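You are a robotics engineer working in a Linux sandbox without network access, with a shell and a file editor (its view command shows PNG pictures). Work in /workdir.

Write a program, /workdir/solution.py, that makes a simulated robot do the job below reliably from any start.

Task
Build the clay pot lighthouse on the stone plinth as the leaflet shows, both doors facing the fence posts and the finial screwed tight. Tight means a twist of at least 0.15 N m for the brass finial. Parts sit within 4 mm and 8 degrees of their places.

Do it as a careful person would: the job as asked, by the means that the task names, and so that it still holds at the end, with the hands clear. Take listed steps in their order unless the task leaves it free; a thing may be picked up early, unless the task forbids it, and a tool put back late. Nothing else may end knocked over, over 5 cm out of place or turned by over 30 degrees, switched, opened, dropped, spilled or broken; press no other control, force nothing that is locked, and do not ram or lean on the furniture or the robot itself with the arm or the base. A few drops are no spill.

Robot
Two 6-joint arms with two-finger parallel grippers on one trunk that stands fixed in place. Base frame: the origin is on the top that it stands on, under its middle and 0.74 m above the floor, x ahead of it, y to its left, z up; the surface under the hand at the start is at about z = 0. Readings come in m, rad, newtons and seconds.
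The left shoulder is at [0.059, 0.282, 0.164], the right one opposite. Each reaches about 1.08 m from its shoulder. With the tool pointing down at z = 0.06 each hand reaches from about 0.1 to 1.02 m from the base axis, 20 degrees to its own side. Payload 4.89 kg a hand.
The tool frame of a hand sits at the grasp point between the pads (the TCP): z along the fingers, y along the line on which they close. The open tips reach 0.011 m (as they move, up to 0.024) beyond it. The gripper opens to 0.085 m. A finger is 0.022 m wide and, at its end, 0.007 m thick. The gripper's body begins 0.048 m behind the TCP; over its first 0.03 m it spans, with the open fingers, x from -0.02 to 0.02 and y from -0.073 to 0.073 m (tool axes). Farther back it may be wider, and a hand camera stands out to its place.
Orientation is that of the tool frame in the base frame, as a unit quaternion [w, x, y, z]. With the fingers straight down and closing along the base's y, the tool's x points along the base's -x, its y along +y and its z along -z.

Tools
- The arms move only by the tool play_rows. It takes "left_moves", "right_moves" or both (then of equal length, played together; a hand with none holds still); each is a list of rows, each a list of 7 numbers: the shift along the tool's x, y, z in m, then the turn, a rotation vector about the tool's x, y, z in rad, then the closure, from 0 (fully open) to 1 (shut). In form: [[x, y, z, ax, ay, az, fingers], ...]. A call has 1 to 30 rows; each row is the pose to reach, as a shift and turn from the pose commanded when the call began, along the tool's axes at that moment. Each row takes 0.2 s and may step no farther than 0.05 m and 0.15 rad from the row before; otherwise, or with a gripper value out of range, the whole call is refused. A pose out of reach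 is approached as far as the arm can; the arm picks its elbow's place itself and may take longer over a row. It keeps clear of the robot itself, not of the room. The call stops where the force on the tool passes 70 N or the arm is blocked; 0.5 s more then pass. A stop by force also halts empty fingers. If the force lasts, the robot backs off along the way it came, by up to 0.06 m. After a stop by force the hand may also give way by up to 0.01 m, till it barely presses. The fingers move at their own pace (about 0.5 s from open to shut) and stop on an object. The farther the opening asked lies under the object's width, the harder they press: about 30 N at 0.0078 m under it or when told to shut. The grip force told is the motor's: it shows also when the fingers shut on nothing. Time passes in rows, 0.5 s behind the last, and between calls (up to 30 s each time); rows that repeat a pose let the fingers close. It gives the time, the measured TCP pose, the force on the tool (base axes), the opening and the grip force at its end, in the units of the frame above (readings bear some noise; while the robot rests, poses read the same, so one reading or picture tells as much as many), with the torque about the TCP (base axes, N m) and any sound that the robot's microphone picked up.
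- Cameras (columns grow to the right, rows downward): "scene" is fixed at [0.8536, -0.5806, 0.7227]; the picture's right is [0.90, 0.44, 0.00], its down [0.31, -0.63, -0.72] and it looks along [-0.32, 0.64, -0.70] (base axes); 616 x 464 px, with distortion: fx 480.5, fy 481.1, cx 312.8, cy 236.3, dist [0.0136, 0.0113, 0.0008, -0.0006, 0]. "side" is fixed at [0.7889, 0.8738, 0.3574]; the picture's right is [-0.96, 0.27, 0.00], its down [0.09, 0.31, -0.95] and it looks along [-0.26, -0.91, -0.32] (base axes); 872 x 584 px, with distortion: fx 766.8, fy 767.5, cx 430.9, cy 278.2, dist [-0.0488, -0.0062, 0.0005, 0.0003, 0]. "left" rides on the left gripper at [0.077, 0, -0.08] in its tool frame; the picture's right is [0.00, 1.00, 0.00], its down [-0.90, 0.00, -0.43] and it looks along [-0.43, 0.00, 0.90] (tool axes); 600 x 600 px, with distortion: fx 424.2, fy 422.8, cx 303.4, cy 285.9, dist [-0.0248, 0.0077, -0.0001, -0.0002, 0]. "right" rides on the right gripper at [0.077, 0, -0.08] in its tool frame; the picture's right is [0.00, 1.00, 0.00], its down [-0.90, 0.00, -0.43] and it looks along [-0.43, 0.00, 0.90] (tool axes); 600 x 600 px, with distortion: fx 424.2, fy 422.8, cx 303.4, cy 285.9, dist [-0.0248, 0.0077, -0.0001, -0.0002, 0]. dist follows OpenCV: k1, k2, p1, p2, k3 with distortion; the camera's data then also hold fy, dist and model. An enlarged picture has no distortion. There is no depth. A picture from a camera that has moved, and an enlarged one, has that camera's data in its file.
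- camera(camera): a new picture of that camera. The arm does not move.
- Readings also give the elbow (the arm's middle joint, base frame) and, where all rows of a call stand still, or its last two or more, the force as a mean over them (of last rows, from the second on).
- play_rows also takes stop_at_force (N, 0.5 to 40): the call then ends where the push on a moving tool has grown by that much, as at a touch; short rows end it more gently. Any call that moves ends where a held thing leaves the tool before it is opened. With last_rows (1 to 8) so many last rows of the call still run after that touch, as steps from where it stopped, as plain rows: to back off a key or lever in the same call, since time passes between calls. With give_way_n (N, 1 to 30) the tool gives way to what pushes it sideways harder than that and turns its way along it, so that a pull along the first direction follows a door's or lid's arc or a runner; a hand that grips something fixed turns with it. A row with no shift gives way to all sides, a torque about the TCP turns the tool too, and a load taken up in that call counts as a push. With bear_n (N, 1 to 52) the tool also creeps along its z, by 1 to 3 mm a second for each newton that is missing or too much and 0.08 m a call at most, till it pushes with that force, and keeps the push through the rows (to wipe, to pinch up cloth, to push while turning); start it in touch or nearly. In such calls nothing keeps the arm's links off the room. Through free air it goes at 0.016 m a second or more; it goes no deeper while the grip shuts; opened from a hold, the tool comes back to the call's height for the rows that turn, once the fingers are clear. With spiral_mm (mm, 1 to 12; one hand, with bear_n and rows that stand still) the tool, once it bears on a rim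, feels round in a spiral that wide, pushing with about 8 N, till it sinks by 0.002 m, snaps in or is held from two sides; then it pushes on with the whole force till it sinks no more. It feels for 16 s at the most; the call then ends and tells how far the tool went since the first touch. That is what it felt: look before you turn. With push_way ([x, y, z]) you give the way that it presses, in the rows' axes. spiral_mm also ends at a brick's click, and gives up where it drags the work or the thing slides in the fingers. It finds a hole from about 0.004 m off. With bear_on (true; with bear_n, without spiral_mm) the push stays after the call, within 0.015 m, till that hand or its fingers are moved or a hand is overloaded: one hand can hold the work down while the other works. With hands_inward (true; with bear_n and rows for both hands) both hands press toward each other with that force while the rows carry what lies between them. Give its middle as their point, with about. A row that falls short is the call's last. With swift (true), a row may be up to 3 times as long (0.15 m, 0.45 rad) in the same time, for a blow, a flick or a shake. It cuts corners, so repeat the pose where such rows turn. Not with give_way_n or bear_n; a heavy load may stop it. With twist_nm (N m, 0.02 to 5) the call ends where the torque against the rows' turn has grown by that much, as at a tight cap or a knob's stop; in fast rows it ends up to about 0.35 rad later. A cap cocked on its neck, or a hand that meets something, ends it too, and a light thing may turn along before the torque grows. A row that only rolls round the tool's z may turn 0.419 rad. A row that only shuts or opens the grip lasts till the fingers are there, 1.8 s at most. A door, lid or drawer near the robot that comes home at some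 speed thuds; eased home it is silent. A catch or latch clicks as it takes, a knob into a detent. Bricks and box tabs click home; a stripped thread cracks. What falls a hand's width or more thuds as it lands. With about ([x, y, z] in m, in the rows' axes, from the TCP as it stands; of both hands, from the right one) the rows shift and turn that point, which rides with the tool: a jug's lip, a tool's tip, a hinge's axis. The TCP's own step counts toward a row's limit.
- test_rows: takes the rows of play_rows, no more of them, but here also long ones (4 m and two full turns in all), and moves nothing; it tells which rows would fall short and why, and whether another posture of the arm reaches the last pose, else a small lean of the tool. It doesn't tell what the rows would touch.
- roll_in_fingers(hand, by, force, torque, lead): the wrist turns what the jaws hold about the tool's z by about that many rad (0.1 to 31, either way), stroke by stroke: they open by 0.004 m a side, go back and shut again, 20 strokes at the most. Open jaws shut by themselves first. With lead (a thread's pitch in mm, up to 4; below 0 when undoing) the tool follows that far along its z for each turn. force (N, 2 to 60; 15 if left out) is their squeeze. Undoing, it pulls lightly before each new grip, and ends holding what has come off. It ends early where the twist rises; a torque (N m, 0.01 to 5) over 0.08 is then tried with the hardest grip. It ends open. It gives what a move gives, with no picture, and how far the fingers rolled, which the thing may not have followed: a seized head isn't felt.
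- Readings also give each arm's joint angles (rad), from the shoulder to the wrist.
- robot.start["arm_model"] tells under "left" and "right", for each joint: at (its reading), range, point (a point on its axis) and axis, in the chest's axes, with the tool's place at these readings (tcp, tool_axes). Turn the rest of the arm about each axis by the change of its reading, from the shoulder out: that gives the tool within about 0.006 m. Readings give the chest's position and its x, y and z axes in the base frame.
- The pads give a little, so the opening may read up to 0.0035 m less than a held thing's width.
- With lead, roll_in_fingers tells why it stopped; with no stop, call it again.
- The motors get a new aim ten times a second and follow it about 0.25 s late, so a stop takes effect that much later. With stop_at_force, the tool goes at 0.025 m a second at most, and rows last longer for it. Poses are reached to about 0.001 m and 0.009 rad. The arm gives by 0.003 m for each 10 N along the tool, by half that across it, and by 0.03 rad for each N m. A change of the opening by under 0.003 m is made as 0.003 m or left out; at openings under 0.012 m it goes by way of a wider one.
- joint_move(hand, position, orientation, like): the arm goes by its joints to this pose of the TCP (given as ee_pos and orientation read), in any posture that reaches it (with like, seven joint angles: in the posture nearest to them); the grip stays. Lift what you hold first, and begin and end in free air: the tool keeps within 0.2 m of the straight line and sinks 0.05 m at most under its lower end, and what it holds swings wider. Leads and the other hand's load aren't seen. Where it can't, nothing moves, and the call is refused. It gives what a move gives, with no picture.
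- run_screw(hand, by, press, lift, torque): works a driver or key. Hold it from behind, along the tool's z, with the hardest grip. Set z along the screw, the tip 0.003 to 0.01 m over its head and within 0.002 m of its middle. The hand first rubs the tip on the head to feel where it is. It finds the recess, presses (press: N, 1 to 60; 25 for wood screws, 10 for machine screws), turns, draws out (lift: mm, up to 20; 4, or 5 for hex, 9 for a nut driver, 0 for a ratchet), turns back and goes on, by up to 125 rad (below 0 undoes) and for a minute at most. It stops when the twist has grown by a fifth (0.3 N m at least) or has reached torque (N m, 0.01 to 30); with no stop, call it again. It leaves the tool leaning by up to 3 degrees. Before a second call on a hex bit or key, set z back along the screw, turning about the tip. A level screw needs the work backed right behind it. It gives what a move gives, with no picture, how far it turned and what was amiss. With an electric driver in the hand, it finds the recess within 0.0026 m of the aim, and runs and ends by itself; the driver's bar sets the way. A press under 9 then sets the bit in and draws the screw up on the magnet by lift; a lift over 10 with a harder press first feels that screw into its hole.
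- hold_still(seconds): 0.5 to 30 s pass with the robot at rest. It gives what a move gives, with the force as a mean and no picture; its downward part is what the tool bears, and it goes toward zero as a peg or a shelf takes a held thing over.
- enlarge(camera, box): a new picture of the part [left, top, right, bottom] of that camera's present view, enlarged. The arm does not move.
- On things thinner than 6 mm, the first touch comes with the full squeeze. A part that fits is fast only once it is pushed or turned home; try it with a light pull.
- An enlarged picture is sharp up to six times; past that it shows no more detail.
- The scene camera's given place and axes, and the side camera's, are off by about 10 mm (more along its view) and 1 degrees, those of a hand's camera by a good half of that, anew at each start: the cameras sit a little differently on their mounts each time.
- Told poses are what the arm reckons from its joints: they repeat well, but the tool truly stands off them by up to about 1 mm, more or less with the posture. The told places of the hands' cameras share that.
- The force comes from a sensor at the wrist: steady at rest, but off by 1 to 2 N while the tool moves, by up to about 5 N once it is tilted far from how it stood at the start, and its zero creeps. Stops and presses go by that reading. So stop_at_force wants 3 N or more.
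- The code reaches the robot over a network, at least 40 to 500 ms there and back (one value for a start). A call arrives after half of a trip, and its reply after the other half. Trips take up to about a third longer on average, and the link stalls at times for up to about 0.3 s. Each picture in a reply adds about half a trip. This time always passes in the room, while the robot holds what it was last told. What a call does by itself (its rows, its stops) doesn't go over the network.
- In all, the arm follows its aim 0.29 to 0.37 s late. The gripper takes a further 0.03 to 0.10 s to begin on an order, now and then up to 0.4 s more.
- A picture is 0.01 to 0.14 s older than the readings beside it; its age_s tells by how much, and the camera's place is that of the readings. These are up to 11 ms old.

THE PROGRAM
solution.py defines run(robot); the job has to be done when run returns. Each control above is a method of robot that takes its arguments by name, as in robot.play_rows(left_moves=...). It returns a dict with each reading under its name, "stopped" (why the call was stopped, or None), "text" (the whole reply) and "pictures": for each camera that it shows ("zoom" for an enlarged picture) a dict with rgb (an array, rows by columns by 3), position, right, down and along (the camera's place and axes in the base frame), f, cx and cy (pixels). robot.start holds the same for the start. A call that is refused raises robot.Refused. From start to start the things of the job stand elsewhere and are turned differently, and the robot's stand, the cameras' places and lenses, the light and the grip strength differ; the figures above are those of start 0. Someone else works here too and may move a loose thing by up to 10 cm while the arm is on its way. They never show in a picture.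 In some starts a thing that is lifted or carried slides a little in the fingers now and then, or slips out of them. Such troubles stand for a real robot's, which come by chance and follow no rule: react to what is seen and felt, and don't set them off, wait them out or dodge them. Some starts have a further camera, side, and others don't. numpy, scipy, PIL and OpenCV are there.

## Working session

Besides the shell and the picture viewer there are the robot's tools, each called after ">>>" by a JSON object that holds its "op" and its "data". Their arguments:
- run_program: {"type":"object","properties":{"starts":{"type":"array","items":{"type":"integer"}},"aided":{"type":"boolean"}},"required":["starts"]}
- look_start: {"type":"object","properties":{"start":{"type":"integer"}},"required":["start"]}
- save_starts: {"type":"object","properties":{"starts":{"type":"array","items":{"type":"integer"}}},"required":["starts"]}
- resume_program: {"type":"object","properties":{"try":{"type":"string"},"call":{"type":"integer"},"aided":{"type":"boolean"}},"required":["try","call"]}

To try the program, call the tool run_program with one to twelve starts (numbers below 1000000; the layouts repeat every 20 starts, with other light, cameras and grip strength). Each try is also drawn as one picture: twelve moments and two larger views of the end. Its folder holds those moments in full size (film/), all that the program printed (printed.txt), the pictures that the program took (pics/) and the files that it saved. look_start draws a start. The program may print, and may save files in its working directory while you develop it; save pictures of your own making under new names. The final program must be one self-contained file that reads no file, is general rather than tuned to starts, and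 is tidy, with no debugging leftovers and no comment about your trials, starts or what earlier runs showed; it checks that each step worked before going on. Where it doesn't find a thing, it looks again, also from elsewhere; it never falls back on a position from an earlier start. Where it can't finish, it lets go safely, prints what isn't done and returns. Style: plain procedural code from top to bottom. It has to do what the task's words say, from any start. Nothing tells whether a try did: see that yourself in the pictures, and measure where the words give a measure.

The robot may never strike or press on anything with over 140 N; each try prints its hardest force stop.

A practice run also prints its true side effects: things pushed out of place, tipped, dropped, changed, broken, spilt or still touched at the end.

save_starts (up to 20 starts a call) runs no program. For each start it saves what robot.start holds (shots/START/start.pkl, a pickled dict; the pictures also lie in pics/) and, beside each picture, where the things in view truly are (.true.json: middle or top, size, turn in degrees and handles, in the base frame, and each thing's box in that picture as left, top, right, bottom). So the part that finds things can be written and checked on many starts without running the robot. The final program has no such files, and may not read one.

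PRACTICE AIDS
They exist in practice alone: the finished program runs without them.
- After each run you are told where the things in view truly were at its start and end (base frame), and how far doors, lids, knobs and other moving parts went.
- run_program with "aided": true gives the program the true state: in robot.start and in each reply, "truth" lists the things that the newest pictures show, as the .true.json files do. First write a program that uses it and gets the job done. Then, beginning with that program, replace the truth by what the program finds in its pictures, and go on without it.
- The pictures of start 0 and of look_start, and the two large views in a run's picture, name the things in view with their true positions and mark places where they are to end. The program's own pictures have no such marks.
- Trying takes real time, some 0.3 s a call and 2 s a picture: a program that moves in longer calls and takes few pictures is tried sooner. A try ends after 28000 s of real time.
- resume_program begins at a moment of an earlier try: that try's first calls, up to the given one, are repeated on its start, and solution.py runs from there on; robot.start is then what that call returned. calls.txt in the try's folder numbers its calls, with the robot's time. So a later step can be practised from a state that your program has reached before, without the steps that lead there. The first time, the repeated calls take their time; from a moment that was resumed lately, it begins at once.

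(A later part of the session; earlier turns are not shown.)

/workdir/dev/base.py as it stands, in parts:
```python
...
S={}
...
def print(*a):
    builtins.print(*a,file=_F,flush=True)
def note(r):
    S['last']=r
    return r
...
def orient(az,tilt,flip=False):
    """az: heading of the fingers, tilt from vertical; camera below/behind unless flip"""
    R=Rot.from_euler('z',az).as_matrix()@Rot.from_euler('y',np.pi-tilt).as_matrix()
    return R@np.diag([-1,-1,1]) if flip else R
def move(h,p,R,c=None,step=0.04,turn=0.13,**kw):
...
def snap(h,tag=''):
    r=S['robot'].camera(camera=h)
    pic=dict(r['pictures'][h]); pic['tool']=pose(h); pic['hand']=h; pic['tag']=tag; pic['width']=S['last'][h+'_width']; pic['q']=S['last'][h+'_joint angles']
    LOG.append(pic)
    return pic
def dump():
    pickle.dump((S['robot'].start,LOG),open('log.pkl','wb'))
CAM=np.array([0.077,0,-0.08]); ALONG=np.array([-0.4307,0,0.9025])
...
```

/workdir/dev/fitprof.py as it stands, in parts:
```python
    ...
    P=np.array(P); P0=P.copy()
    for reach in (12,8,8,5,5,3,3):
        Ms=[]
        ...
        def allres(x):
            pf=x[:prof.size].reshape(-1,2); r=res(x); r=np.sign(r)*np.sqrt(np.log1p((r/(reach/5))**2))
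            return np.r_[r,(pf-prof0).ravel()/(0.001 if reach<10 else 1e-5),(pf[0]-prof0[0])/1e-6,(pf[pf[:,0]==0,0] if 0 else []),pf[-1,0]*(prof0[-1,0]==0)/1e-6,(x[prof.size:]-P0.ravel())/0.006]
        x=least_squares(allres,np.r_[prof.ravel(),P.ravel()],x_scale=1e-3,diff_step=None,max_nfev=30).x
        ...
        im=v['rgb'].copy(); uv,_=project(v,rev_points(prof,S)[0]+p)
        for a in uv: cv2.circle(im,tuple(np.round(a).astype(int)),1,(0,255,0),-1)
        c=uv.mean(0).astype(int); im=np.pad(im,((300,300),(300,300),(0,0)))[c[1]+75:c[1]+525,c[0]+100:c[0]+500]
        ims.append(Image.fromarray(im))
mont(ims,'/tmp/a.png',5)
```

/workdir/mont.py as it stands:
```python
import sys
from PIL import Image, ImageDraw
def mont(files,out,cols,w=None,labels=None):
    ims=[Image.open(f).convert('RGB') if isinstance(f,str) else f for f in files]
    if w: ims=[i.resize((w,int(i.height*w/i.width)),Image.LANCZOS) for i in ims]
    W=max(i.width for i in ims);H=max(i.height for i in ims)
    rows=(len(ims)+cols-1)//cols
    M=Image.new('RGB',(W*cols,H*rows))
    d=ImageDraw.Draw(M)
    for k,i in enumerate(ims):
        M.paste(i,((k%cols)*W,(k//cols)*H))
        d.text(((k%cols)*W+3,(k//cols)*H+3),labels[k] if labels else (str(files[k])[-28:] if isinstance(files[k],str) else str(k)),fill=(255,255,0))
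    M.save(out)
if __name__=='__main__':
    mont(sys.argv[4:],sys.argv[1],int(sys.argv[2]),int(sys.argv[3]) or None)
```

View /tmp/a.png

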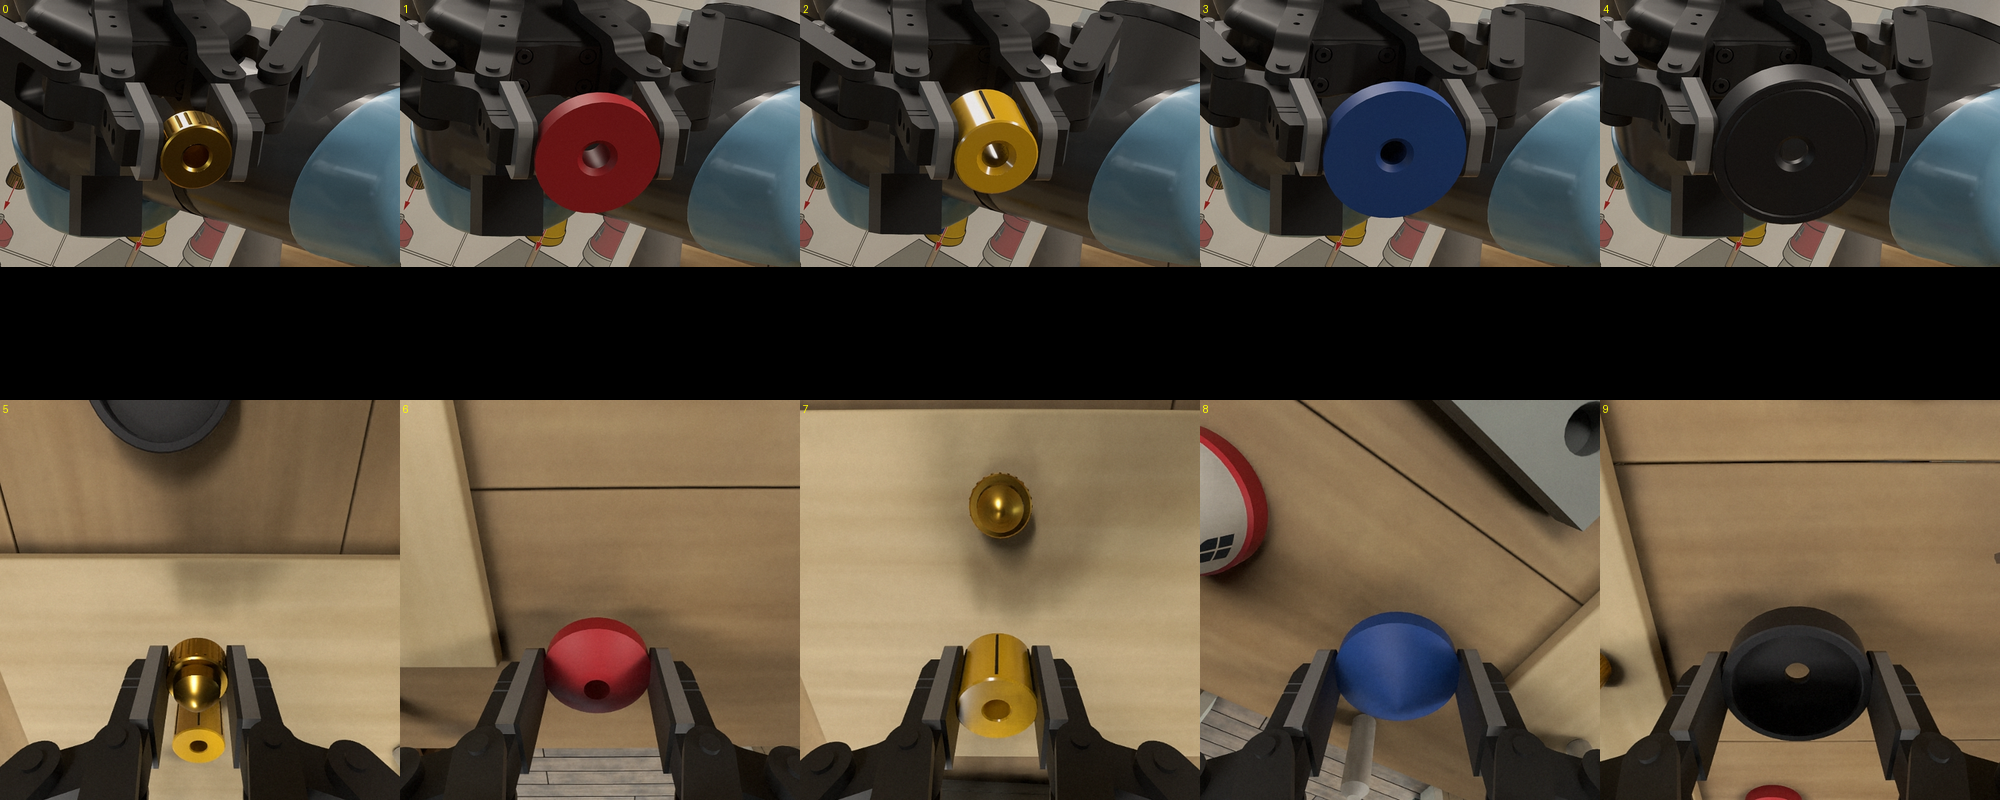

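```bash
cd /workdir; grep -o "w 0.0[0-9]* [12][0-9]" runs/007_start2/trace.txt | uniq | cut -c1-8 | uniq; python3 - <<'E'
import re
s=open('dev/fitprof.py').read()
a=s.index("PR={"); b=s.index("ims=[]")
s=s[:a]+'''L+=pickle.load(open('runs/007_start2/log.pkl','rb'))[1][:3]
PR={'white tower pot':[(38,0),(37.8,13),(35.7,15),(22.8,66),(5.2,66),(5.2,60)],
'red tower pot':[(33,0),(32.8,11),(30.7,13),(19.8,55),(5.2,55),(5.2,50)],
'small tower pot':[(29,0),(28.8,10),(27,12),(17.3,51),(5.2,51),(5.2,46)],
'cottage pot':[(26,0),(25.8,9.2),(24.3,10.8),(15.4,42),(5.2,42),(5.2,37)],
'cane spacer':[(10.5,0.5),(10.5,35.4),(9.9,36),(5.2,36),(4.6,35.4),(4.6,20)],
'gallery saucer':[(27.5,0.5),(27.5,13.4),(27,14),(24,14),(23.4,13.4),(23.4,4),(5.2,4),(4.7,3.4),(4.7,0)],
'lantern bead':[(13.7,0.5),(13.7,25.4),(13.1,26),(5.2,26),(4.6,25.4),(4.6,10)],
'lantern roof':[(21,0),(21,8),(6.3,16),(4.7,16),(4.7,5)],
'cottage roof':[(24,0),(24,8),(0.5,24),(0,24)],
'fence post':[(6.3,0),(7,0.7),(7,39.5),(3,44),(0,44)],
'brass finial':[(12,0.6),(12,12.3),(11.3,13),(8.5,13),(8.5,18),(4,22.8),(0,24)]}
'''+s[b:]
s=s.replace("(pf[0]-prof0[0])/1e-6,","(pf[0]-prof0[0])/np.array([1e-3,1e-6]),(pf-prof0)[prof0[:,1]==prof0[:,1].max(),1]/1e-6,")
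s=s.replace("(12,8,8,5,5,3,3)","(12,6,4,4,3,3,2,2)").replace("reach<10","reach<5").replace("mont(ims,'/tmp/a.png',5)","mont(ims,'/tmp/a.png',4,500)")
s=s.replace("cv2.circle(im,tuple(np.round(a).astype(int)),1,(0,255,0),-1)","im[int(round(a[1])),int(round(a[0]))]=(0,255,0)")
open('dev/fitprof.py','w').write(s)
E
python3 dev/fitprof.py
```

```text
w 0.0239
w 0.042 
w 0.0416
w 0.028 
w 0.0276
w 0.0476
w 0.054 
w 0.0536
white tower pot [(38.24, 0.0), (37.69, 12.24), (36.27, 15.06), (22.78, 66.0), (5.16, 66.0), (5.2, 60.0)] med res 0.20
red tower pot [(33.35, 0.0), (32.79, 10.44), (31.38, 12.34), (19.64, 55.0), (5.15, 55.0), (5.2, 50.0)] med res 0.24
small tower pot [(29.16, 0.0), (28.75, 9.9), (27.07, 11.24), (17.06, 51.0), (5.13, 51.0), (5.2, 46.0)] med res 0.12
cottage pot [(26.64, 0.0), (26.07, 9.23), (24.52, 10.81), (15.46, 42.0), (5.24, 42.0), (5.2, 37.0)] med res 0.13
cane spacer [(10.47, 0.5), (10.47, 35.4), (9.87, 36.0), (5.15, 36.0), (4.63, 35.47), (4.6, 20.0)] med res 0.09
gallery saucer [(27.27, 0.5), (27.25, 13.43), (26.65, 14.0), (23.74, 14.0), (23.25, 13.42), (23.26, 3.96), (5.31, 5.06), (4.8, 4.53), (5.06, -0.21)] med res 0.20
lantern bead [(14.15, 0.5), (13.89, 25.4), (13.29, 26.0), (5.13, 26.0), (4.61, 25.48), (4.6, 10.0)] med res 0.25
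lantern roof [(21.02, 0.0), (20.99, 7.98), (4.73, 16.0), (4.73, 16.0), (4.7, 5.0)] med res 0.14
cottage roof [(23.67, -0.0), (23.66, 7.85), (0.42, 24.0), (-0.0, 24.0)] med res 0.24
fence post [(5.71, 0.0), (7.01, 1.37), (7.02, 39.97), (3.01, 44.0), (0.0, 44.0)] med res 0.15
brass finial [(11.95, 0.6), (11.92, 12.36), (11.32, 12.97), (8.6, 12.76), (8.47, 17.94), (4.04, 22.46), (0.0, 24.0)] med res 0.34
```

View /tmp/a.png

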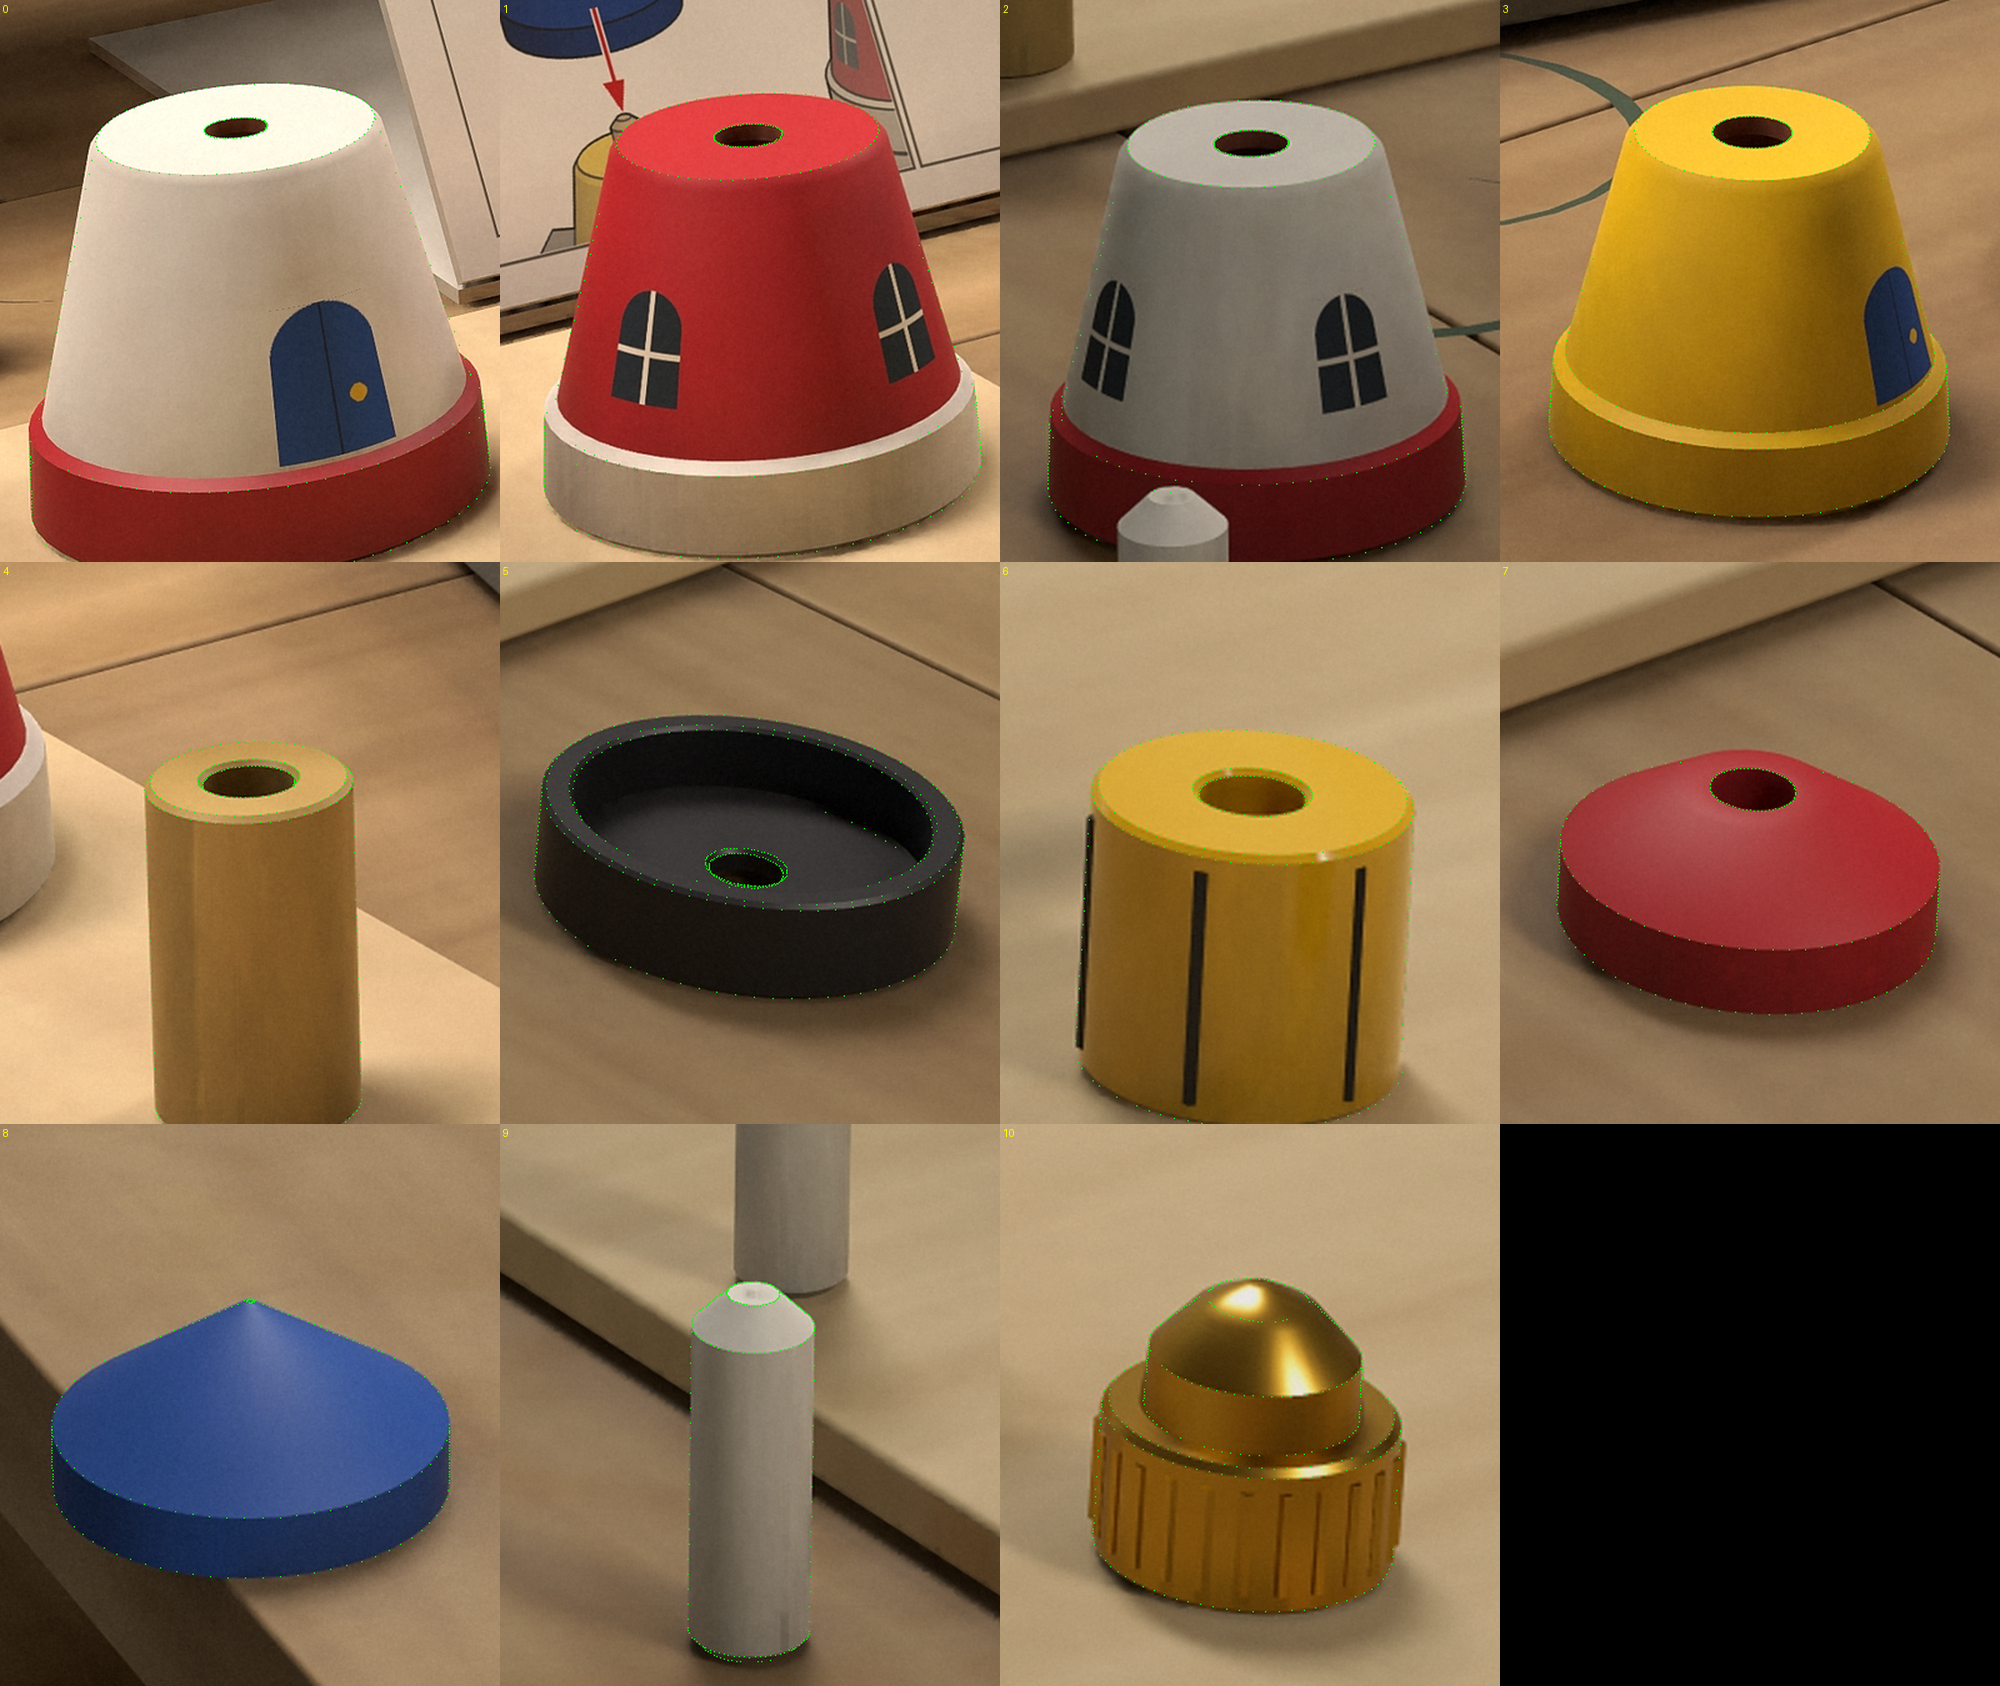

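```bash
cd /workdir; cat dev/base.py > solution.py; cat >> solution.py <<'E'
def campose(h,eye,az,tilt):
    R=orient(np.radians(az),np.radians(tilt))
    return move(h,np.array(eye)-R@CAM,R)
def run(robot):
    S['robot']=robot; note(robot.start)
    for h,s in (('left',1),('right',-1)):
        if abs(S['last'][h+'_joint angles'][0])>1.5:
            r=note(robot.joint_move(hand=h,position=[0.5,s*0.62,0.36],orientation=[0,0,1,0],like=[-0.7,0,0,1.6,1.6,1.57,-0.7])); print(r['text'])
    move('left',[0.40,0.62,0.40],orient(0,0))
    for h,s in (('right',-1),('left',1)):
        y0=0.04
        for x,y,z,az,tilt in ((0.52,0.40,0.48,0,-20),(0.31,0.28,0.48,0,0),(0.63,0.28,0.42,0,-30),(0.52,0.14,0.48,0,-20)):
            campose(h,(x,y0+s*y,z),az,tilt); snap(h)
        for az in (-90,30,150):
            move(h,[0.46,0.04,0.33],orient(np.radians(-s*az),0)); snap(h)
        move(h,[0.46,0.04+s*0.1,0.36],orient(0,0))
        move(h,[0.40,s*0.62,0.40],orient(0,0))
    dump()
E
```

```text
(no output)
```

>>> {"op": "run_program", "data": {"starts": [1,6,7,8,9,10,12,13,14,15,17,19]}}

```text
start 1: the program ran to its end; ended at 72 s after 33 calls; force stops 0; side effects: none; picture: runs/008_start1/film.png
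truly, at the start (base frame, m): stone plinth middle [0.466, -0.014, 0.112], turned 82.0 degrees; white tower pot middle [0.425, -0.326, 0.042], turned 31.0 degrees; cane spacer middle [0.647, -0.182, 0.027], turned 7.0 degrees; red tower pot middle [0.643, -0.337, 0.034], turned -1.0 degrees; cane spacer middle [0.682, -0.04, 0.018], turned 97.0 degrees; small tower pot middle [0.644, -0.123, 0.03], turned 91.0 degrees; gallery saucer middle [0.465, 0.148, 0.016], turned 27.0 degrees; lantern bead middle [0.48, 0.255, 0.022], turned 90.0 degrees; lantern roof middle [0.664, 0.401, 0.008], turned -134.0 degrees; cottage pot middle [0.566, -0.211, 0.03], turned -142.0 degrees; cottage roof middle [0.65, 0.039, 0.012], turned -21.0 degrees; fence post middle [0.636, 0.114, 0.022], turned 36.0 degrees; fence post middle [0.514, 0.456, 0.022], turned -11.0 degrees; fence post middle [0.54, 0.276, 0.031], turned -134.0 degrees; fence post middle [0.579, 0.192, 0.031], turned -141.0 degrees; brass finial middle [0.48, 0.315, 0.021], turned 90.0 degrees
truly, at the end (base frame, m): stone plinth middle [0.466, -0.014, 0.112], turned 82.0 degrees; white tower pot middle [0.425, -0.326, 0.042], turned 31.0 degrees; cane spacer middle [0.647, -0.182, 0.027], turned 7.0 degrees; red tower pot middle [0.643, -0.337, 0.034], turned -1.0 degrees; cane spacer middle [0.682, -0.04, 0.018], turned 97.0 degrees; small tower pot middle [0.644, -0.123, 0.03], turned 91.0 degrees; gallery saucer middle [0.465, 0.148, 0.016], turned 27.0 degrees; lantern bead middle [0.48, 0.255, 0.022], turned 90.0 degrees; lantern roof middle [0.664, 0.401, 0.008], turned -134.0 degrees; cottage pot middle [0.566, -0.211, 0.03], turned -142.0 degrees; cottage roof middle [0.65, 0.039, 0.012], turned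 -21.0 degrees; fence post middle [0.636, 0.114, 0.022], turned 36.0 degrees; fence post middle [0.514, 0.456, 0.022], turned -11.0 degrees; fence post middle [0.54, 0.276, 0.031], turned -134.0 degrees; fence post middle [0.579, 0.192, 0.031], turned -141.0 degrees; brass finial middle [0.48, 0.315, 0.021], turned 90.0 degrees

start 6: the program ran to its end; ended at 68 s after 33 calls; force stops 0; side effects: none; picture: runs/008_start6/film.png
truly, at the start (base frame, m): stone plinth middle [0.449, -0.017, 0.112], turned 83.0 degrees; white tower pot middle [0.365, -0.364, 0.038], turned -91.0 degrees; cane spacer middle [0.294, -0.307, 0.018], turned 63.0 degrees; red tower pot middle [0.553, -0.185, 0.037], turned -106.0 degrees; cane spacer middle [0.594, -0.378, 0.018], turned 161.0 degrees; small tower pot middle [0.614, -0.024, 0.026], turned -77.0 degrees; gallery saucer middle [0.503, 0.151, 0.016], turned 178.0 degrees; lantern bead middle [0.48, 0.255, 0.022], turned 90.0 degrees; lantern roof middle [0.502, 0.407, 0.008], turned 72.0 degrees; cottage pot middle [0.678, -0.288, 0.021], turned -15.0 degrees; cottage roof middle [0.639, 0.103, 0.012], turned -74.0 degrees; fence post middle [0.57, 0.373, 0.007], turned 178.0 degrees; fence post middle [0.376, 0.333, 0.031], turned -133.0 degrees; fence post middle [0.367, 0.292, 0.031], turned -9.0 degrees; fence post middle [0.666, 0.169, 0.022], turned 46.0 degrees; brass finial middle [0.48, 0.315, 0.021], turned 90.0 degrees
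truly, at the end (base frame, m): stone plinth middle [0.449, -0.017, 0.112], turned 83.0 degrees; white tower pot middle [0.365, -0.364, 0.038], turned -91.0 degrees; cane spacer middle [0.294, -0.307, 0.018], turned 63.0 degrees; red tower pot middle [0.553, -0.185, 0.037], turned -106.0 degrees; cane spacer middle [0.594, -0.378, 0.018], turned 161.0 degrees; small tower pot middle [0.614, -0.024, 0.026], turned -77.0 degrees; gallery saucer middle [0.503, 0.151, 0.016], turned 178.0 degrees; lantern bead middle [0.48, 0.255, 0.022], turned 90.0 degrees; lantern roof middle [0.502, 0.407, 0.008], turned 72.0 degrees; cottage pot middle [0.678, -0.288, 0.021], turned -15.0 degrees; cottage roof middle [0.639, 0.103, 0.012], turned -74.0 degrees; fence post middle [0.57, 0.373, 0.007], turned 178.0 degrees; fence post middle [0.376, 0.333, 0.031], turned -133.0 degrees; fence post middle [0.367, 0.292, 0.031], turned -9.0 degrees; fence post middle [0.666, 0.169, 0.022], turned 46.0 degrees; brass finial middle [0.48, 0.315, 0.021], turned 90.0 degrees

start 7: the program ran to its end; ended at 70 s after 33 calls; force stops 0; side effects: lighthouse leaflet is still touched; picture: runs/008_start7/film.png
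truly, at the start (base frame, m): stone plinth middle [0.462, 0.087, 0.112], turned 98.0 degrees; white tower pot middle [0.381, -0.208, 0.042], turned -73.0 degrees; cane spacer middle [0.449, -0.303, 0.018], turned 130.0 degrees; red tower pot middle [0.654, -0.092, 0.033], turned -86.0 degrees; cane spacer middle [0.602, -0.169, 0.027], turned 119.0 degrees; small tower pot middle [0.591, -0.273, 0.031], turned -38.0 degrees; gallery saucer middle [0.635, 0.038, 0.007], turned 35.0 degrees; lantern bead middle [0.48, 0.355, 0.022], turned 90.0 degrees; lantern roof middle [0.614, 0.366, 0.017], turned 82.0 degrees; cottage pot middle [0.387, -0.066, 0.03], turned 93.0 degrees; cottage roof middle [0.697, 0.294, 0.012], turned 121.0 degrees; fence post middle [0.349, 0.358, 0.022], turned -124.0 degrees; fence post middle [0.566, 0.499, 0.022], turned -6.0 degrees; fence post middle [0.589, 0.472, 0.007], turned 178.0 degrees; fence post middle [0.549, 0.574, 0.022], turned -31.0 degrees; brass finial middle [0.48, 0.415, 0.021], turned 90.0 degrees
truly, at the end (base frame, m): stone plinth middle [0.462, 0.087, 0.112], turned 98.0 degrees; white tower pot middle [0.381, -0.208, 0.042], turned -73.0 degrees; cane spacer middle [0.449, -0.303, 0.018], turned 130.0 degrees; red tower pot middle [0.654, -0.092, 0.033], turned -86.0 degrees; cane spacer middle [0.602, -0.169, 0.027], turned 119.0 degrees; small tower pot middle [0.591, -0.273, 0.031], turned -38.0 degrees; gallery saucer middle [0.635, 0.038, 0.007], turned 35.0 degrees; lantern bead middle [0.48, 0.355, 0.022], turned 90.0 degrees; lantern roof middle [0.614, 0.366, 0.017], turned 82.0 degrees; cottage pot middle [0.387, -0.066, 0.03], turned 93.0 degrees; cottage roof middle [0.697, 0.294, 0.012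], turned 121.0 degrees; fence post middle [0.349, 0.358, 0.022], turned -124.0 degrees; fence post middle [0.566, 0.499, 0.022], turned -6.0 degrees; fence post middle [0.589, 0.472, 0.007], turned 178.0 degrees; fence post middle [0.549, 0.574, 0.022], turned -31.0 degrees; brass finial middle [0.48, 0.415, 0.021], turned 90.0 degrees

start 8: the program ran to its end; ended at 58 s after 33 calls; force stops 0; side effects: none; picture: runs/008_start8/film.png
truly, at the start (base frame, m): stone plinth middle [0.473, 0.061, 0.112], turned 75.0 degrees; white tower pot middle [0.338, -0.305, 0.038], turned 35.0 degrees; cane spacer middle [0.665, -0.011, 0.018], turned -103.0 degrees; red tower pot middle [0.655, 0.125, 0.028], turned -177.0 degrees; cane spacer middle [0.676, -0.053, 0.018], turned 137.0 degrees; small tower pot middle [0.534, -0.13, 0.035], turned -69.0 degrees; gallery saucer middle [0.406, 0.279, 0.016], turned 39.0 degrees; lantern bead middle [0.48, 0.305, 0.022], turned 90.0 degrees; lantern roof middle [0.466, 0.428, 0.008], turned -96.0 degrees; cottage pot middle [0.654, -0.215, 0.025], turned -42.0 degrees; cottage roof middle [0.558, 0.293, 0.021], turned -153.0 degrees; fence post middle [0.302, 0.413, 0.022], turned -125.0 degrees; fence post middle [0.591, 0.373, 0.031], turned 157.0 degrees; fence post middle [0.39, 0.425, 0.007], turned 174.0 degrees; fence post middle [0.294, 0.348, 0.022], turned -170.0 degrees; brass finial middle [0.48, 0.365, 0.021], turned 90.0 degrees
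truly, at the end (base frame, m): stone plinth middle [0.473, 0.061, 0.112], turned 75.0 degrees; white tower pot middle [0.338, -0.305, 0.038], turned 35.0 degrees; cane spacer middle [0.665, -0.011, 0.018], turned -103.0 degrees; red tower pot middle [0.655, 0.125, 0.028], turned -177.0 degrees; cane spacer middle [0.676, -0.053, 0.018], turned 137.0 degrees; small tower pot middle [0.534, -0.13, 0.035], turned -69.0 degrees; gallery saucer middle [0.406, 0.279, 0.016], turned 39.0 degrees; lantern bead middle [0.48, 0.305, 0.022], turned 90.0 degrees; lantern roof middle [0.466, 0.428, 0.008], turned -96.0 degrees; cottage pot middle [0.654, -0.215, 0.025], turned -42.0 degrees; cottage roof middle [0.558, 0.293, 0.021], turned -153.0 degrees; fence post middle [0.302, 0.413, 0.022], turned -125.0 degrees; fence post middle [0.591, 0.373, 0.031], turned 157.0 degrees; fence post middle [0.39, 0.425, 0.007], turned 174.0 degrees; fence post middle [0.294, 0.348, 0.022], turned -170.0 degrees; brass finial middle [0.48, 0.365, 0.021], turned 90.0 degrees

start 9: the program ran to its end; ended at 74 s after 33 calls; force stops 0; side effects: none; picture: runs/008_start9/film.png
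truly, at the start (base frame, m): stone plinth middle [0.46, 0.013, 0.112], turned 77.0 degrees; white tower pot middle [0.42, -0.295, 0.042], turned 90.0 degrees; cane spacer middle [0.526, -0.187, 0.027], turned 102.0 degrees; red tower pot middle [0.44, -0.198, 0.037], turned -110.0 degrees; cane spacer middle [0.307, -0.312, 0.018], turned 167.0 degrees; small tower pot middle [0.655, -0.313, 0.031], turned 14.0 degrees; gallery saucer middle [0.64, -0.014, 0.007], turned 41.0 degrees; lantern bead middle [0.48, 0.255, 0.022], turned 90.0 degrees; lantern roof middle [0.357, 0.25, 0.014], turned -105.0 degrees; cottage pot middle [0.644, -0.11, 0.021], turned 109.0 degrees; cottage roof middle [0.647, 0.08, 0.012], turned -74.0 degrees; fence post middle [0.43, 0.196, 0.031], turned 146.0 degrees; fence post middle [0.384, 0.19, 0.031], turned -30.0 degrees; fence post middle [0.48, 0.411, 0.022], turned 166.0 degrees; fence post middle [0.528, 0.416, 0.022], turned 24.0 degrees; brass finial middle [0.48, 0.315, 0.021], turned 90.0 degrees
truly, at the end (base frame, m): stone plinth middle [0.46, 0.013, 0.112], turned 77.0 degrees; white tower pot middle [0.42, -0.295, 0.042], turned 90.0 degrees; cane spacer middle [0.526, -0.187, 0.027], turned 102.0 degrees; red tower pot middle [0.44, -0.198, 0.037], turned -110.0 degrees; cane spacer middle [0.307, -0.312, 0.018], turned 167.0 degrees; small tower pot middle [0.655, -0.313, 0.031], turned 14.0 degrees; gallery saucer middle [0.64, -0.014, 0.007], turned 41.0 degrees; lantern bead middle [0.48, 0.255, 0.022], turned 90.0 degrees; lantern roof middle [0.357, 0.25, 0.014], turned -105.0 degrees; cottage pot middle [0.644, -0.11, 0.021], turned 109.0 degrees; cottage roof middle [0.647, 0.08, 0.012], turned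 -74.0 degrees; fence post middle [0.43, 0.196, 0.031], turned 146.0 degrees; fence post middle [0.384, 0.19, 0.031], turned -30.0 degrees; fence post middle [0.48, 0.411, 0.022], turned 166.0 degrees; fence post middle [0.528, 0.416, 0.022], turned 24.0 degrees; brass finial middle [0.48, 0.315, 0.021], turned 90.0 degrees

start 10: the program crashed; ended at 0 s after 1 calls; force stops 0; side effects: none; picture: runs/008_start10/film.png
truly, at the start (base frame, m): stone plinth middle [0.404, 0.084, 0.112], turned 97.0 degrees; white tower pot middle [0.357, -0.244, 0.042], turned -144.0 degrees; cane spacer middle [0.576, -0.023, 0.018], turned -80.0 degrees; red tower pot middle [0.565, 0.135, 0.028], turned -41.0 degrees; cane spacer middle [0.624, 0.01, 0.018], turned 116.0 degrees; small tower pot middle [0.477, -0.143, 0.035], turned -50.0 degrees; gallery saucer middle [0.502, 0.375, 0.016], turned 168.0 degrees; lantern bead middle [0.441, 0.34, 0.022], turned 85.0 degrees; lantern roof middle [0.277, 0.395, 0.008], turned -88.0 degrees; cottage pot middle [0.566, -0.327, 0.021], turned 122.0 degrees; cottage roof middle [0.57, 0.238, 0.021], turned 46.0 degrees; fence post middle [0.565, 0.473, 0.022], turned 75.0 degrees; fence post middle [0.629, 0.36, 0.022], turned 154.0 degrees; fence post middle [0.566, 0.328, 0.031], turned 105.0 degrees; fence post middle [0.481, 0.494, 0.022], turned -22.0 degrees; brass finial middle [0.447, 0.4, 0.021], turned 85.0 degrees
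truly, at the end (base frame, m): stone plinth middle [0.404, 0.084, 0.112], turned 97.0 degrees; white tower pot middle [0.357, -0.244, 0.042], turned -144.0 degrees; cane spacer middle [0.576, -0.023, 0.018], turned -80.0 degrees; red tower pot middle [0.565, 0.135, 0.028], turned -41.0 degrees; cane spacer middle [0.624, 0.01, 0.018], turned 116.0 degrees; small tower pot middle [0.477, -0.143, 0.035], turned -50.0 degrees; gallery saucer middle [0.502, 0.375, 0.016], turned 168.0 degrees; lantern bead middle [0.441, 0.34, 0.022], turned 85.0 degrees; lantern roof middle [0.277, 0.395, 0.008], turned -88.0 degrees; cottage pot middle [0.566, -0.327, 0.021], turned 122.0 degrees; cottage roof middle [0.57, 0.238, 0.021], turned 46.0 degrees; fence post middle [0.565, 0.473, 0.022], turned 75.0 degrees; fence post middle [0.629, 0.36, 0.022], turned 154.0 degrees; fence post middle [0.566, 0.328, 0.031], turned 105.0 degrees; fence post middle [0.481, 0.494, 0.022], turned -22.0 degrees; brass finial middle [0.447, 0.4, 0.021], turned 85.0 degrees
Traceback (most recent call last):
  File "solution.py", line 67, in run
    r=note(robot.joint_move(hand=h,position=[0.5,s*0.62,0.36],orientation=[0,0,1,0],like=[-0.7,0,0,1.6,1.6,1.57,-0.7])); print(r['text'])
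           ~~~~~~~~~~~~~~~~^^^^^^^^^^^^^^^^^^^^^^^^^^^^^^^^^^^^^^^^^^^^^^^^^^^^^^^^^^^^^^^^^^^^^^^^^^^^^^^^^^^^^^^^^^^
Refused: it found no way there; nothing moved

start 12: the program ran to its end; ended at 67 s after 33 calls; force stops 0; side effects: none; picture: runs/008_start12/film.png
truly, at the start (base frame, m): stone plinth middle [0.46, 0.019, 0.112], turned 101.0 degrees; white tower pot middle [0.41, -0.292, 0.042], turned 91.0 degrees; cane spacer middle [0.317, -0.318, 0.018], turned 65.0 degrees; red tower pot middle [0.611, -0.259, 0.037], turned -91.0 degrees; cane spacer middle [0.508, -0.155, 0.027], turned -55.0 degrees; small tower pot middle [0.614, -0.363, 0.031], turned 67.0 degrees; gallery saucer middle [0.467, 0.424, 0.007], turned -99.0 degrees; lantern bead middle [0.48, 0.255, 0.022], turned 90.0 degrees; lantern roof middle [0.641, 0.194, 0.015], turned -179.0 degrees; cottage pot middle [0.501, -0.322, 0.03], turned 81.0 degrees; cottage roof middle [0.649, -0.075, 0.012], turned 162.0 degrees; fence post middle [0.646, 0.101, 0.022], turned 67.0 degrees; fence post middle [0.242, 0.269, 0.022], turned 36.0 degrees; fence post middle [0.678, 0.35, 0.022], turned -156.0 degrees; fence post middle [0.403, 0.409, 0.022], turned -96.0 degrees; brass finial middle [0.48, 0.315, 0.021], turned 90.0 degrees
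truly, at the end (base frame, m): stone plinth middle [0.46, 0.019, 0.112], turned 101.0 degrees; white tower pot middle [0.41, -0.292, 0.042], turned 91.0 degrees; cane spacer middle [0.317, -0.318, 0.018], turned 65.0 degrees; red tower pot middle [0.611, -0.259, 0.037], turned -91.0 degrees; cane spacer middle [0.508, -0.155, 0.027], turned -55.0 degrees; small tower pot middle [0.614, -0.363, 0.031], turned 67.0 degrees; gallery saucer middle [0.467, 0.424, 0.007], turned -99.0 degrees; lantern bead middle [0.48, 0.255, 0.022], turned 90.0 degrees; lantern roof middle [0.641, 0.194, 0.015], turned -179.0 degrees; cottage pot middle [0.501, -0.322, 0.03], turned 81.0 degrees; cottage roof middle [0.649, -0.075, 0.012], turned 162.0 degrees; fence post middle [0.646, 0.101, 0.022], turned 67.0 degrees; fence post middle [0.242, 0.269, 0.022], turned 36.0 degrees; fence post middle [0.678, 0.35, 0.022], turned -156.0 degrees; fence post middle [0.403, 0.409, 0.022], turned -96.0 degrees; brass finial middle [0.48, 0.315, 0.021], turned 90.0 degrees

start 13: the program ran to its end; ended at 67 s after 33 calls; force stops 0; side effects: none; picture: runs/008_start13/film.png
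truly, at the start (base frame, m): stone plinth middle [0.444, 0.055, 0.112], turned 96.0 degrees; white tower pot middle [0.291, -0.268, 0.033], turned 81.0 degrees; cane spacer middle [0.625, -0.126, 0.027], turned -121.0 degrees; red tower pot middle [0.572, -0.392, 0.028], turned 76.0 degrees; cane spacer middle [0.676, -0.169, 0.018], turned -119.0 degrees; small tower pot middle [0.475, -0.389, 0.026], turned 128.0 degrees; gallery saucer middle [0.651, 0.192, 0.013], turned -49.0 degrees; lantern bead middle [0.484, 0.294, 0.022], turned 88.0 degrees; lantern roof middle [0.543, 0.329, 0.017], turned -28.0 degrees; cottage pot middle [0.501, -0.145, 0.03], turned 57.0 degrees; cottage roof middle [0.641, 0.018, 0.012], turned -155.0 degrees; fence post middle [0.676, 0.328, 0.022], turned 15.0 degrees; fence post middle [0.633, 0.466, 0.022], turned -77.0 degrees; fence post middle [0.407, 0.447, 0.022], turned -116.0 degrees; fence post middle [0.438, 0.249, 0.031], turned 107.0 degrees; brass finial middle [0.487, 0.354, 0.021], turned 88.0 degrees
truly, at the end (base frame, m): stone plinth middle [0.444, 0.055, 0.112], turned 96.0 degrees; white tower pot middle [0.291, -0.268, 0.033], turned 81.0 degrees; cane spacer middle [0.625, -0.126, 0.027], turned -121.0 degrees; red tower pot middle [0.572, -0.392, 0.028], turned 76.0 degrees; cane spacer middle [0.676, -0.169, 0.018], turned -119.0 degrees; small tower pot middle [0.475, -0.389, 0.026], turned 128.0 degrees; gallery saucer middle [0.651, 0.192, 0.013], turned -49.0 degrees; lantern bead middle [0.484, 0.294, 0.022], turned 88.0 degrees; lantern roof middle [0.543, 0.329, 0.017], turned -28.0 degrees; cottage pot middle [0.501, -0.145, 0.03], turned 57.0 degrees; cottage roof middle [0.641, 0.018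, 0.012], turned -155.0 degrees; fence post middle [0.676, 0.328, 0.022], turned 15.0 degrees; fence post middle [0.633, 0.466, 0.022], turned -77.0 degrees; fence post middle [0.407, 0.447, 0.022], turned -116.0 degrees; fence post middle [0.438, 0.249, 0.031], turned 107.0 degrees; brass finial middle [0.487, 0.354, 0.021], turned 88.0 degrees

start 14: the program ran to its end; ended at 69 s after 33 calls; force stops 0; side effects: none; picture: runs/008_start14/film.png
truly, at the start (base frame, m): stone plinth middle [0.468, -0.012, 0.112], turned 76.0 degrees; white tower pot middle [0.416, -0.411, 0.033], turned -177.0 degrees; cane spacer middle [0.404, -0.326, 0.027], turned -81.0 degrees; red tower pot middle [0.485, -0.199, 0.037], turned 3.0 degrees; cane spacer middle [0.325, -0.282, 0.018], turned -18.0 degrees; small tower pot middle [0.653, -0.321, 0.031], turned -39.0 degrees; gallery saucer middle [0.619, 0.03, 0.007], turned 105.0 degrees; lantern bead middle [0.474, 0.26, 0.022], turned 93.0 degrees; lantern roof middle [0.553, 0.176, 0.017], turned 40.0 degrees; cottage pot middle [0.254, -0.269, 0.021], turned -77.0 degrees; cottage roof middle [0.318, 0.285, 0.012], turned -51.0 degrees; fence post middle [0.645, -0.067, 0.022], turned -60.0 degrees; fence post middle [0.673, 0.182, 0.022], turned -131.0 degrees; fence post middle [0.367, 0.19, 0.031], turned 118.0 degrees; fence post middle [0.457, 0.44, 0.022], turned 76.0 degrees; brass finial middle [0.471, 0.32, 0.021], turned 93.0 degrees
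truly, at the end (base frame, m): stone plinth middle [0.468, -0.012, 0.112], turned 76.0 degrees; white tower pot middle [0.416, -0.411, 0.033], turned -177.0 degrees; cane spacer middle [0.404, -0.326, 0.027], turned -81.0 degrees; red tower pot middle [0.485, -0.199, 0.037], turned 3.0 degrees; cane spacer middle [0.325, -0.282, 0.018], turned -18.0 degrees; small tower pot middle [0.653, -0.321, 0.031], turned -39.0 degrees; gallery saucer middle [0.619, 0.03, 0.007], turned 105.0 degrees; lantern bead middle [0.474, 0.26, 0.022], turned 93.0 degrees; lantern roof middle [0.553, 0.176, 0.017], turned 40.0 degrees; cottage pot middle [0.254, -0.269, 0.021], turned -77.0 degrees; cottage roof middle [0.318, 0.285, 0.012], turned -51.0 degrees; fence post middle [0.645, -0.067, 0.022], turned -60.0 degrees; fence post middle [0.673, 0.182, 0.022], turned -131.0 degrees; fence post middle [0.367, 0.19, 0.031], turned 118.0 degrees; fence post middle [0.457, 0.44, 0.022], turned 76.0 degrees; brass finial middle [0.471, 0.32, 0.021], turned 93.0 degrees

start 15: the program ran to its end; ended at 59 s after 33 calls; force stops 0; side effects: lighthouse leaflet is still touched; picture: runs/008_start15/film.png
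truly, at the start (base frame, m): stone plinth middle [0.455, 0.097, 0.112], turned 89.0 degrees; white tower pot middle [0.4, -0.31, 0.033], turned 149.0 degrees; cane spacer middle [0.63, -0.015, 0.018], turned 80.0 degrees; red tower pot middle [0.432, -0.057, 0.037], turned -6.0 degrees; cane spacer middle [0.494, -0.191, 0.027], turned 180.0 degrees; small tower pot middle [0.622, -0.259, 0.031], turned 8.0 degrees; gallery saucer middle [0.699, 0.204, 0.007], turned 18.0 degrees; lantern bead middle [0.481, 0.359, 0.022], turned 93.0 degrees; lantern roof middle [0.56, 0.525, 0.008], turned -97.0 degrees; cottage pot middle [0.639, 0.073, 0.021], turned 12.0 degrees; cottage roof middle [0.477, 0.56, 0.012], turned -14.0 degrees; fence post middle [0.632, 0.277, 0.031], turned 93.0 degrees; fence post middle [0.517, 0.29, 0.031], turned 33.0 degrees; fence post middle [0.458, 0.307, 0.031], turned 154.0 degrees; fence post middle [0.676, 0.39, 0.022], turned 133.0 degrees; brass finial middle [0.478, 0.419, 0.021], turned 93.0 degrees
truly, at the end (base frame, m): stone plinth middle [0.455, 0.097, 0.112], turned 89.0 degrees; white tower pot middle [0.4, -0.31, 0.033], turned 149.0 degrees; cane spacer middle [0.63, -0.015, 0.018], turned 80.0 degrees; red tower pot middle [0.432, -0.057, 0.037], turned -6.0 degrees; cane spacer middle [0.494, -0.191, 0.027], turned 180.0 degrees; small tower pot middle [0.622, -0.259, 0.031], turned 8.0 degrees; gallery saucer middle [0.699, 0.204, 0.007], turned 18.0 degrees; lantern bead middle [0.481, 0.359, 0.022], turned 93.0 degrees; lantern roof middle [0.56, 0.525, 0.008], turned -97.0 degrees; cottage pot middle [0.639, 0.073, 0.021], turned 12.0 degrees; cottage roof middle [0.477, 0.56, 0.012], turned -14.0 degrees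; fence post middle [0.633, 0.277, 0.031], turned 93.0 degrees; fence post middle [0.517, 0.29, 0.031], turned 33.0 degrees; fence post middle [0.458, 0.307, 0.031], turned 154.0 degrees; fence post middle [0.676, 0.39, 0.022], turned 133.0 degrees; brass finial middle [0.478, 0.419, 0.021], turned 93.0 degrees

start 17: the program ran to its end; ended at 63 s after 33 calls; force stops 0; side effects: none; picture: runs/008_start17/film.png
truly, at the start (base frame, m): stone plinth middle [0.474, 0.075, 0.112], turned 87.0 degrees; white tower pot middle [0.424, -0.333, 0.038], turned 26.0 degrees; cane spacer middle [0.56, -0.255, 0.027], turned -84.0 degrees; red tower pot middle [0.613, 0.043, 0.028], turned -82.0 degrees; cane spacer middle [0.436, -0.183, 0.027], turned -7.0 degrees; small tower pot middle [0.647, -0.21, 0.035], turned 59.0 degrees; gallery saucer middle [0.285, 0.366, 0.007], turned 61.0 degrees; lantern bead middle [0.48, 0.305, 0.022], turned 90.0 degrees; lantern roof middle [0.62, 0.291, 0.017], turned -89.0 degrees; cottage pot middle [0.417, -0.119, 0.03], turned 39.0 degrees; cottage roof middle [0.7, 0.217, 0.012], turned -21.0 degrees; fence post middle [0.655, 0.466, 0.022], turned 44.0 degrees; fence post middle [0.678, 0.369, 0.022], turned -57.0 degrees; fence post middle [0.68, 0.135, 0.022], turned -89.0 degrees; fence post middle [0.326, 0.304, 0.022], turned 68.0 degrees; brass finial middle [0.48, 0.365, 0.021], turned 90.0 degrees
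truly, at the end (base frame, m): stone plinth middle [0.474, 0.075, 0.112], turned 87.0 degrees; white tower pot middle [0.424, -0.333, 0.038], turned 26.0 degrees; cane spacer middle [0.56, -0.255, 0.027], turned -84.0 degrees; red tower pot middle [0.613, 0.043, 0.028], turned -82.0 degrees; cane spacer middle [0.436, -0.183, 0.027], turned -7.0 degrees; small tower pot middle [0.647, -0.21, 0.035], turned 59.0 degrees; gallery saucer middle [0.285, 0.366, 0.007], turned 61.0 degrees; lantern bead middle [0.48, 0.305, 0.022], turned 90.0 degrees; lantern roof middle [0.62, 0.291, 0.017], turned -89.0 degrees; cottage pot middle [0.417, -0.119, 0.03], turned 39.0 degrees; cottage roof middle [0.7, 0.217, 0.012], turned -21.0 degrees; fence post middle [0.655, 0.466, 0.022], turned 44.0 degrees; fence post middle [0.678, 0.369, 0.022], turned -57.0 degrees; fence post middle [0.68, 0.135, 0.022], turned -89.0 degrees; fence post middle [0.326, 0.304, 0.022], turned 68.0 degrees; brass finial middle [0.48, 0.365, 0.021], turned 90.0 degrees

start 19: the program ran to its end; ended at 74 s after 33 calls; force stops 0; side effects: none; picture: runs/008_start19/film.png
truly, at the start (base frame, m): stone plinth middle [0.457, 0.058, 0.112], turned 82.0 degrees; white tower pot middle [0.445, -0.121, 0.042], turned -38.0 degrees; cane spacer middle [0.535, -0.31, 0.018], turned 17.0 degrees; red tower pot middle [0.613, 0.016, 0.028], turned -49.0 degrees; cane spacer middle [0.67, -0.259, 0.018], turned 80.0 degrees; small tower pot middle [0.678, -0.176, 0.026], turned 99.0 degrees; gallery saucer middle [0.399, 0.334, 0.016], turned 11.0 degrees; lantern bead middle [0.499, 0.291, 0.022], turned 90.0 degrees; lantern roof middle [0.598, 0.309, 0.017], turned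 38.0 degrees; cottage pot middle [0.385, -0.234, 0.03], turned -61.0 degrees; cottage roof middle [0.633, 0.173, 0.018], turned 22.0 degrees; fence post middle [0.268, 0.35, 0.022], turned 25.0 degrees; fence post middle [0.677, 0.237, 0.007], turned -90.0 degrees; fence post middle [0.567, 0.44, 0.022], turned -129.0 degrees; fence post middle [0.682, 0.32, 0.022], turned 133.0 degrees; brass finial middle [0.499, 0.351, 0.021], turned 90.0 degrees
truly, at the end (base frame, m): stone plinth middle [0.457, 0.058, 0.112], turned 82.0 degrees; white tower pot middle [0.445, -0.121, 0.042], turned -38.0 degrees; cane spacer middle [0.535, -0.31, 0.018], turned 17.0 degrees; red tower pot middle [0.613, 0.016, 0.028], turned -49.0 degrees; cane spacer middle [0.67, -0.259, 0.018], turned 80.0 degrees; small tower pot middle [0.678, -0.176, 0.026], turned 99.0 degrees; gallery saucer middle [0.399, 0.334, 0.016], turned 11.0 degrees; lantern bead middle [0.499, 0.291, 0.022], turned 90.0 degrees; lantern roof middle [0.598, 0.309, 0.017], turned 38.0 degrees; cottage pot middle [0.385, -0.234, 0.03], turned -61.0 degrees; cottage roof middle [0.633, 0.173, 0.018], turned 22.0 degrees; fence post middle [0.268, 0.35, 0.022], turned 25.0 degrees; fence post middle [0.677, 0.237, 0.007], turned -90.0 degrees; fence post middle [0.567, 0.44, 0.022], turned -129.0 degrees; fence post middle [0.682, 0.32, 0.022], turned 133.0 degrees; brass finial middle [0.499, 0.351, 0.021], turned 90.0 degrees
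```

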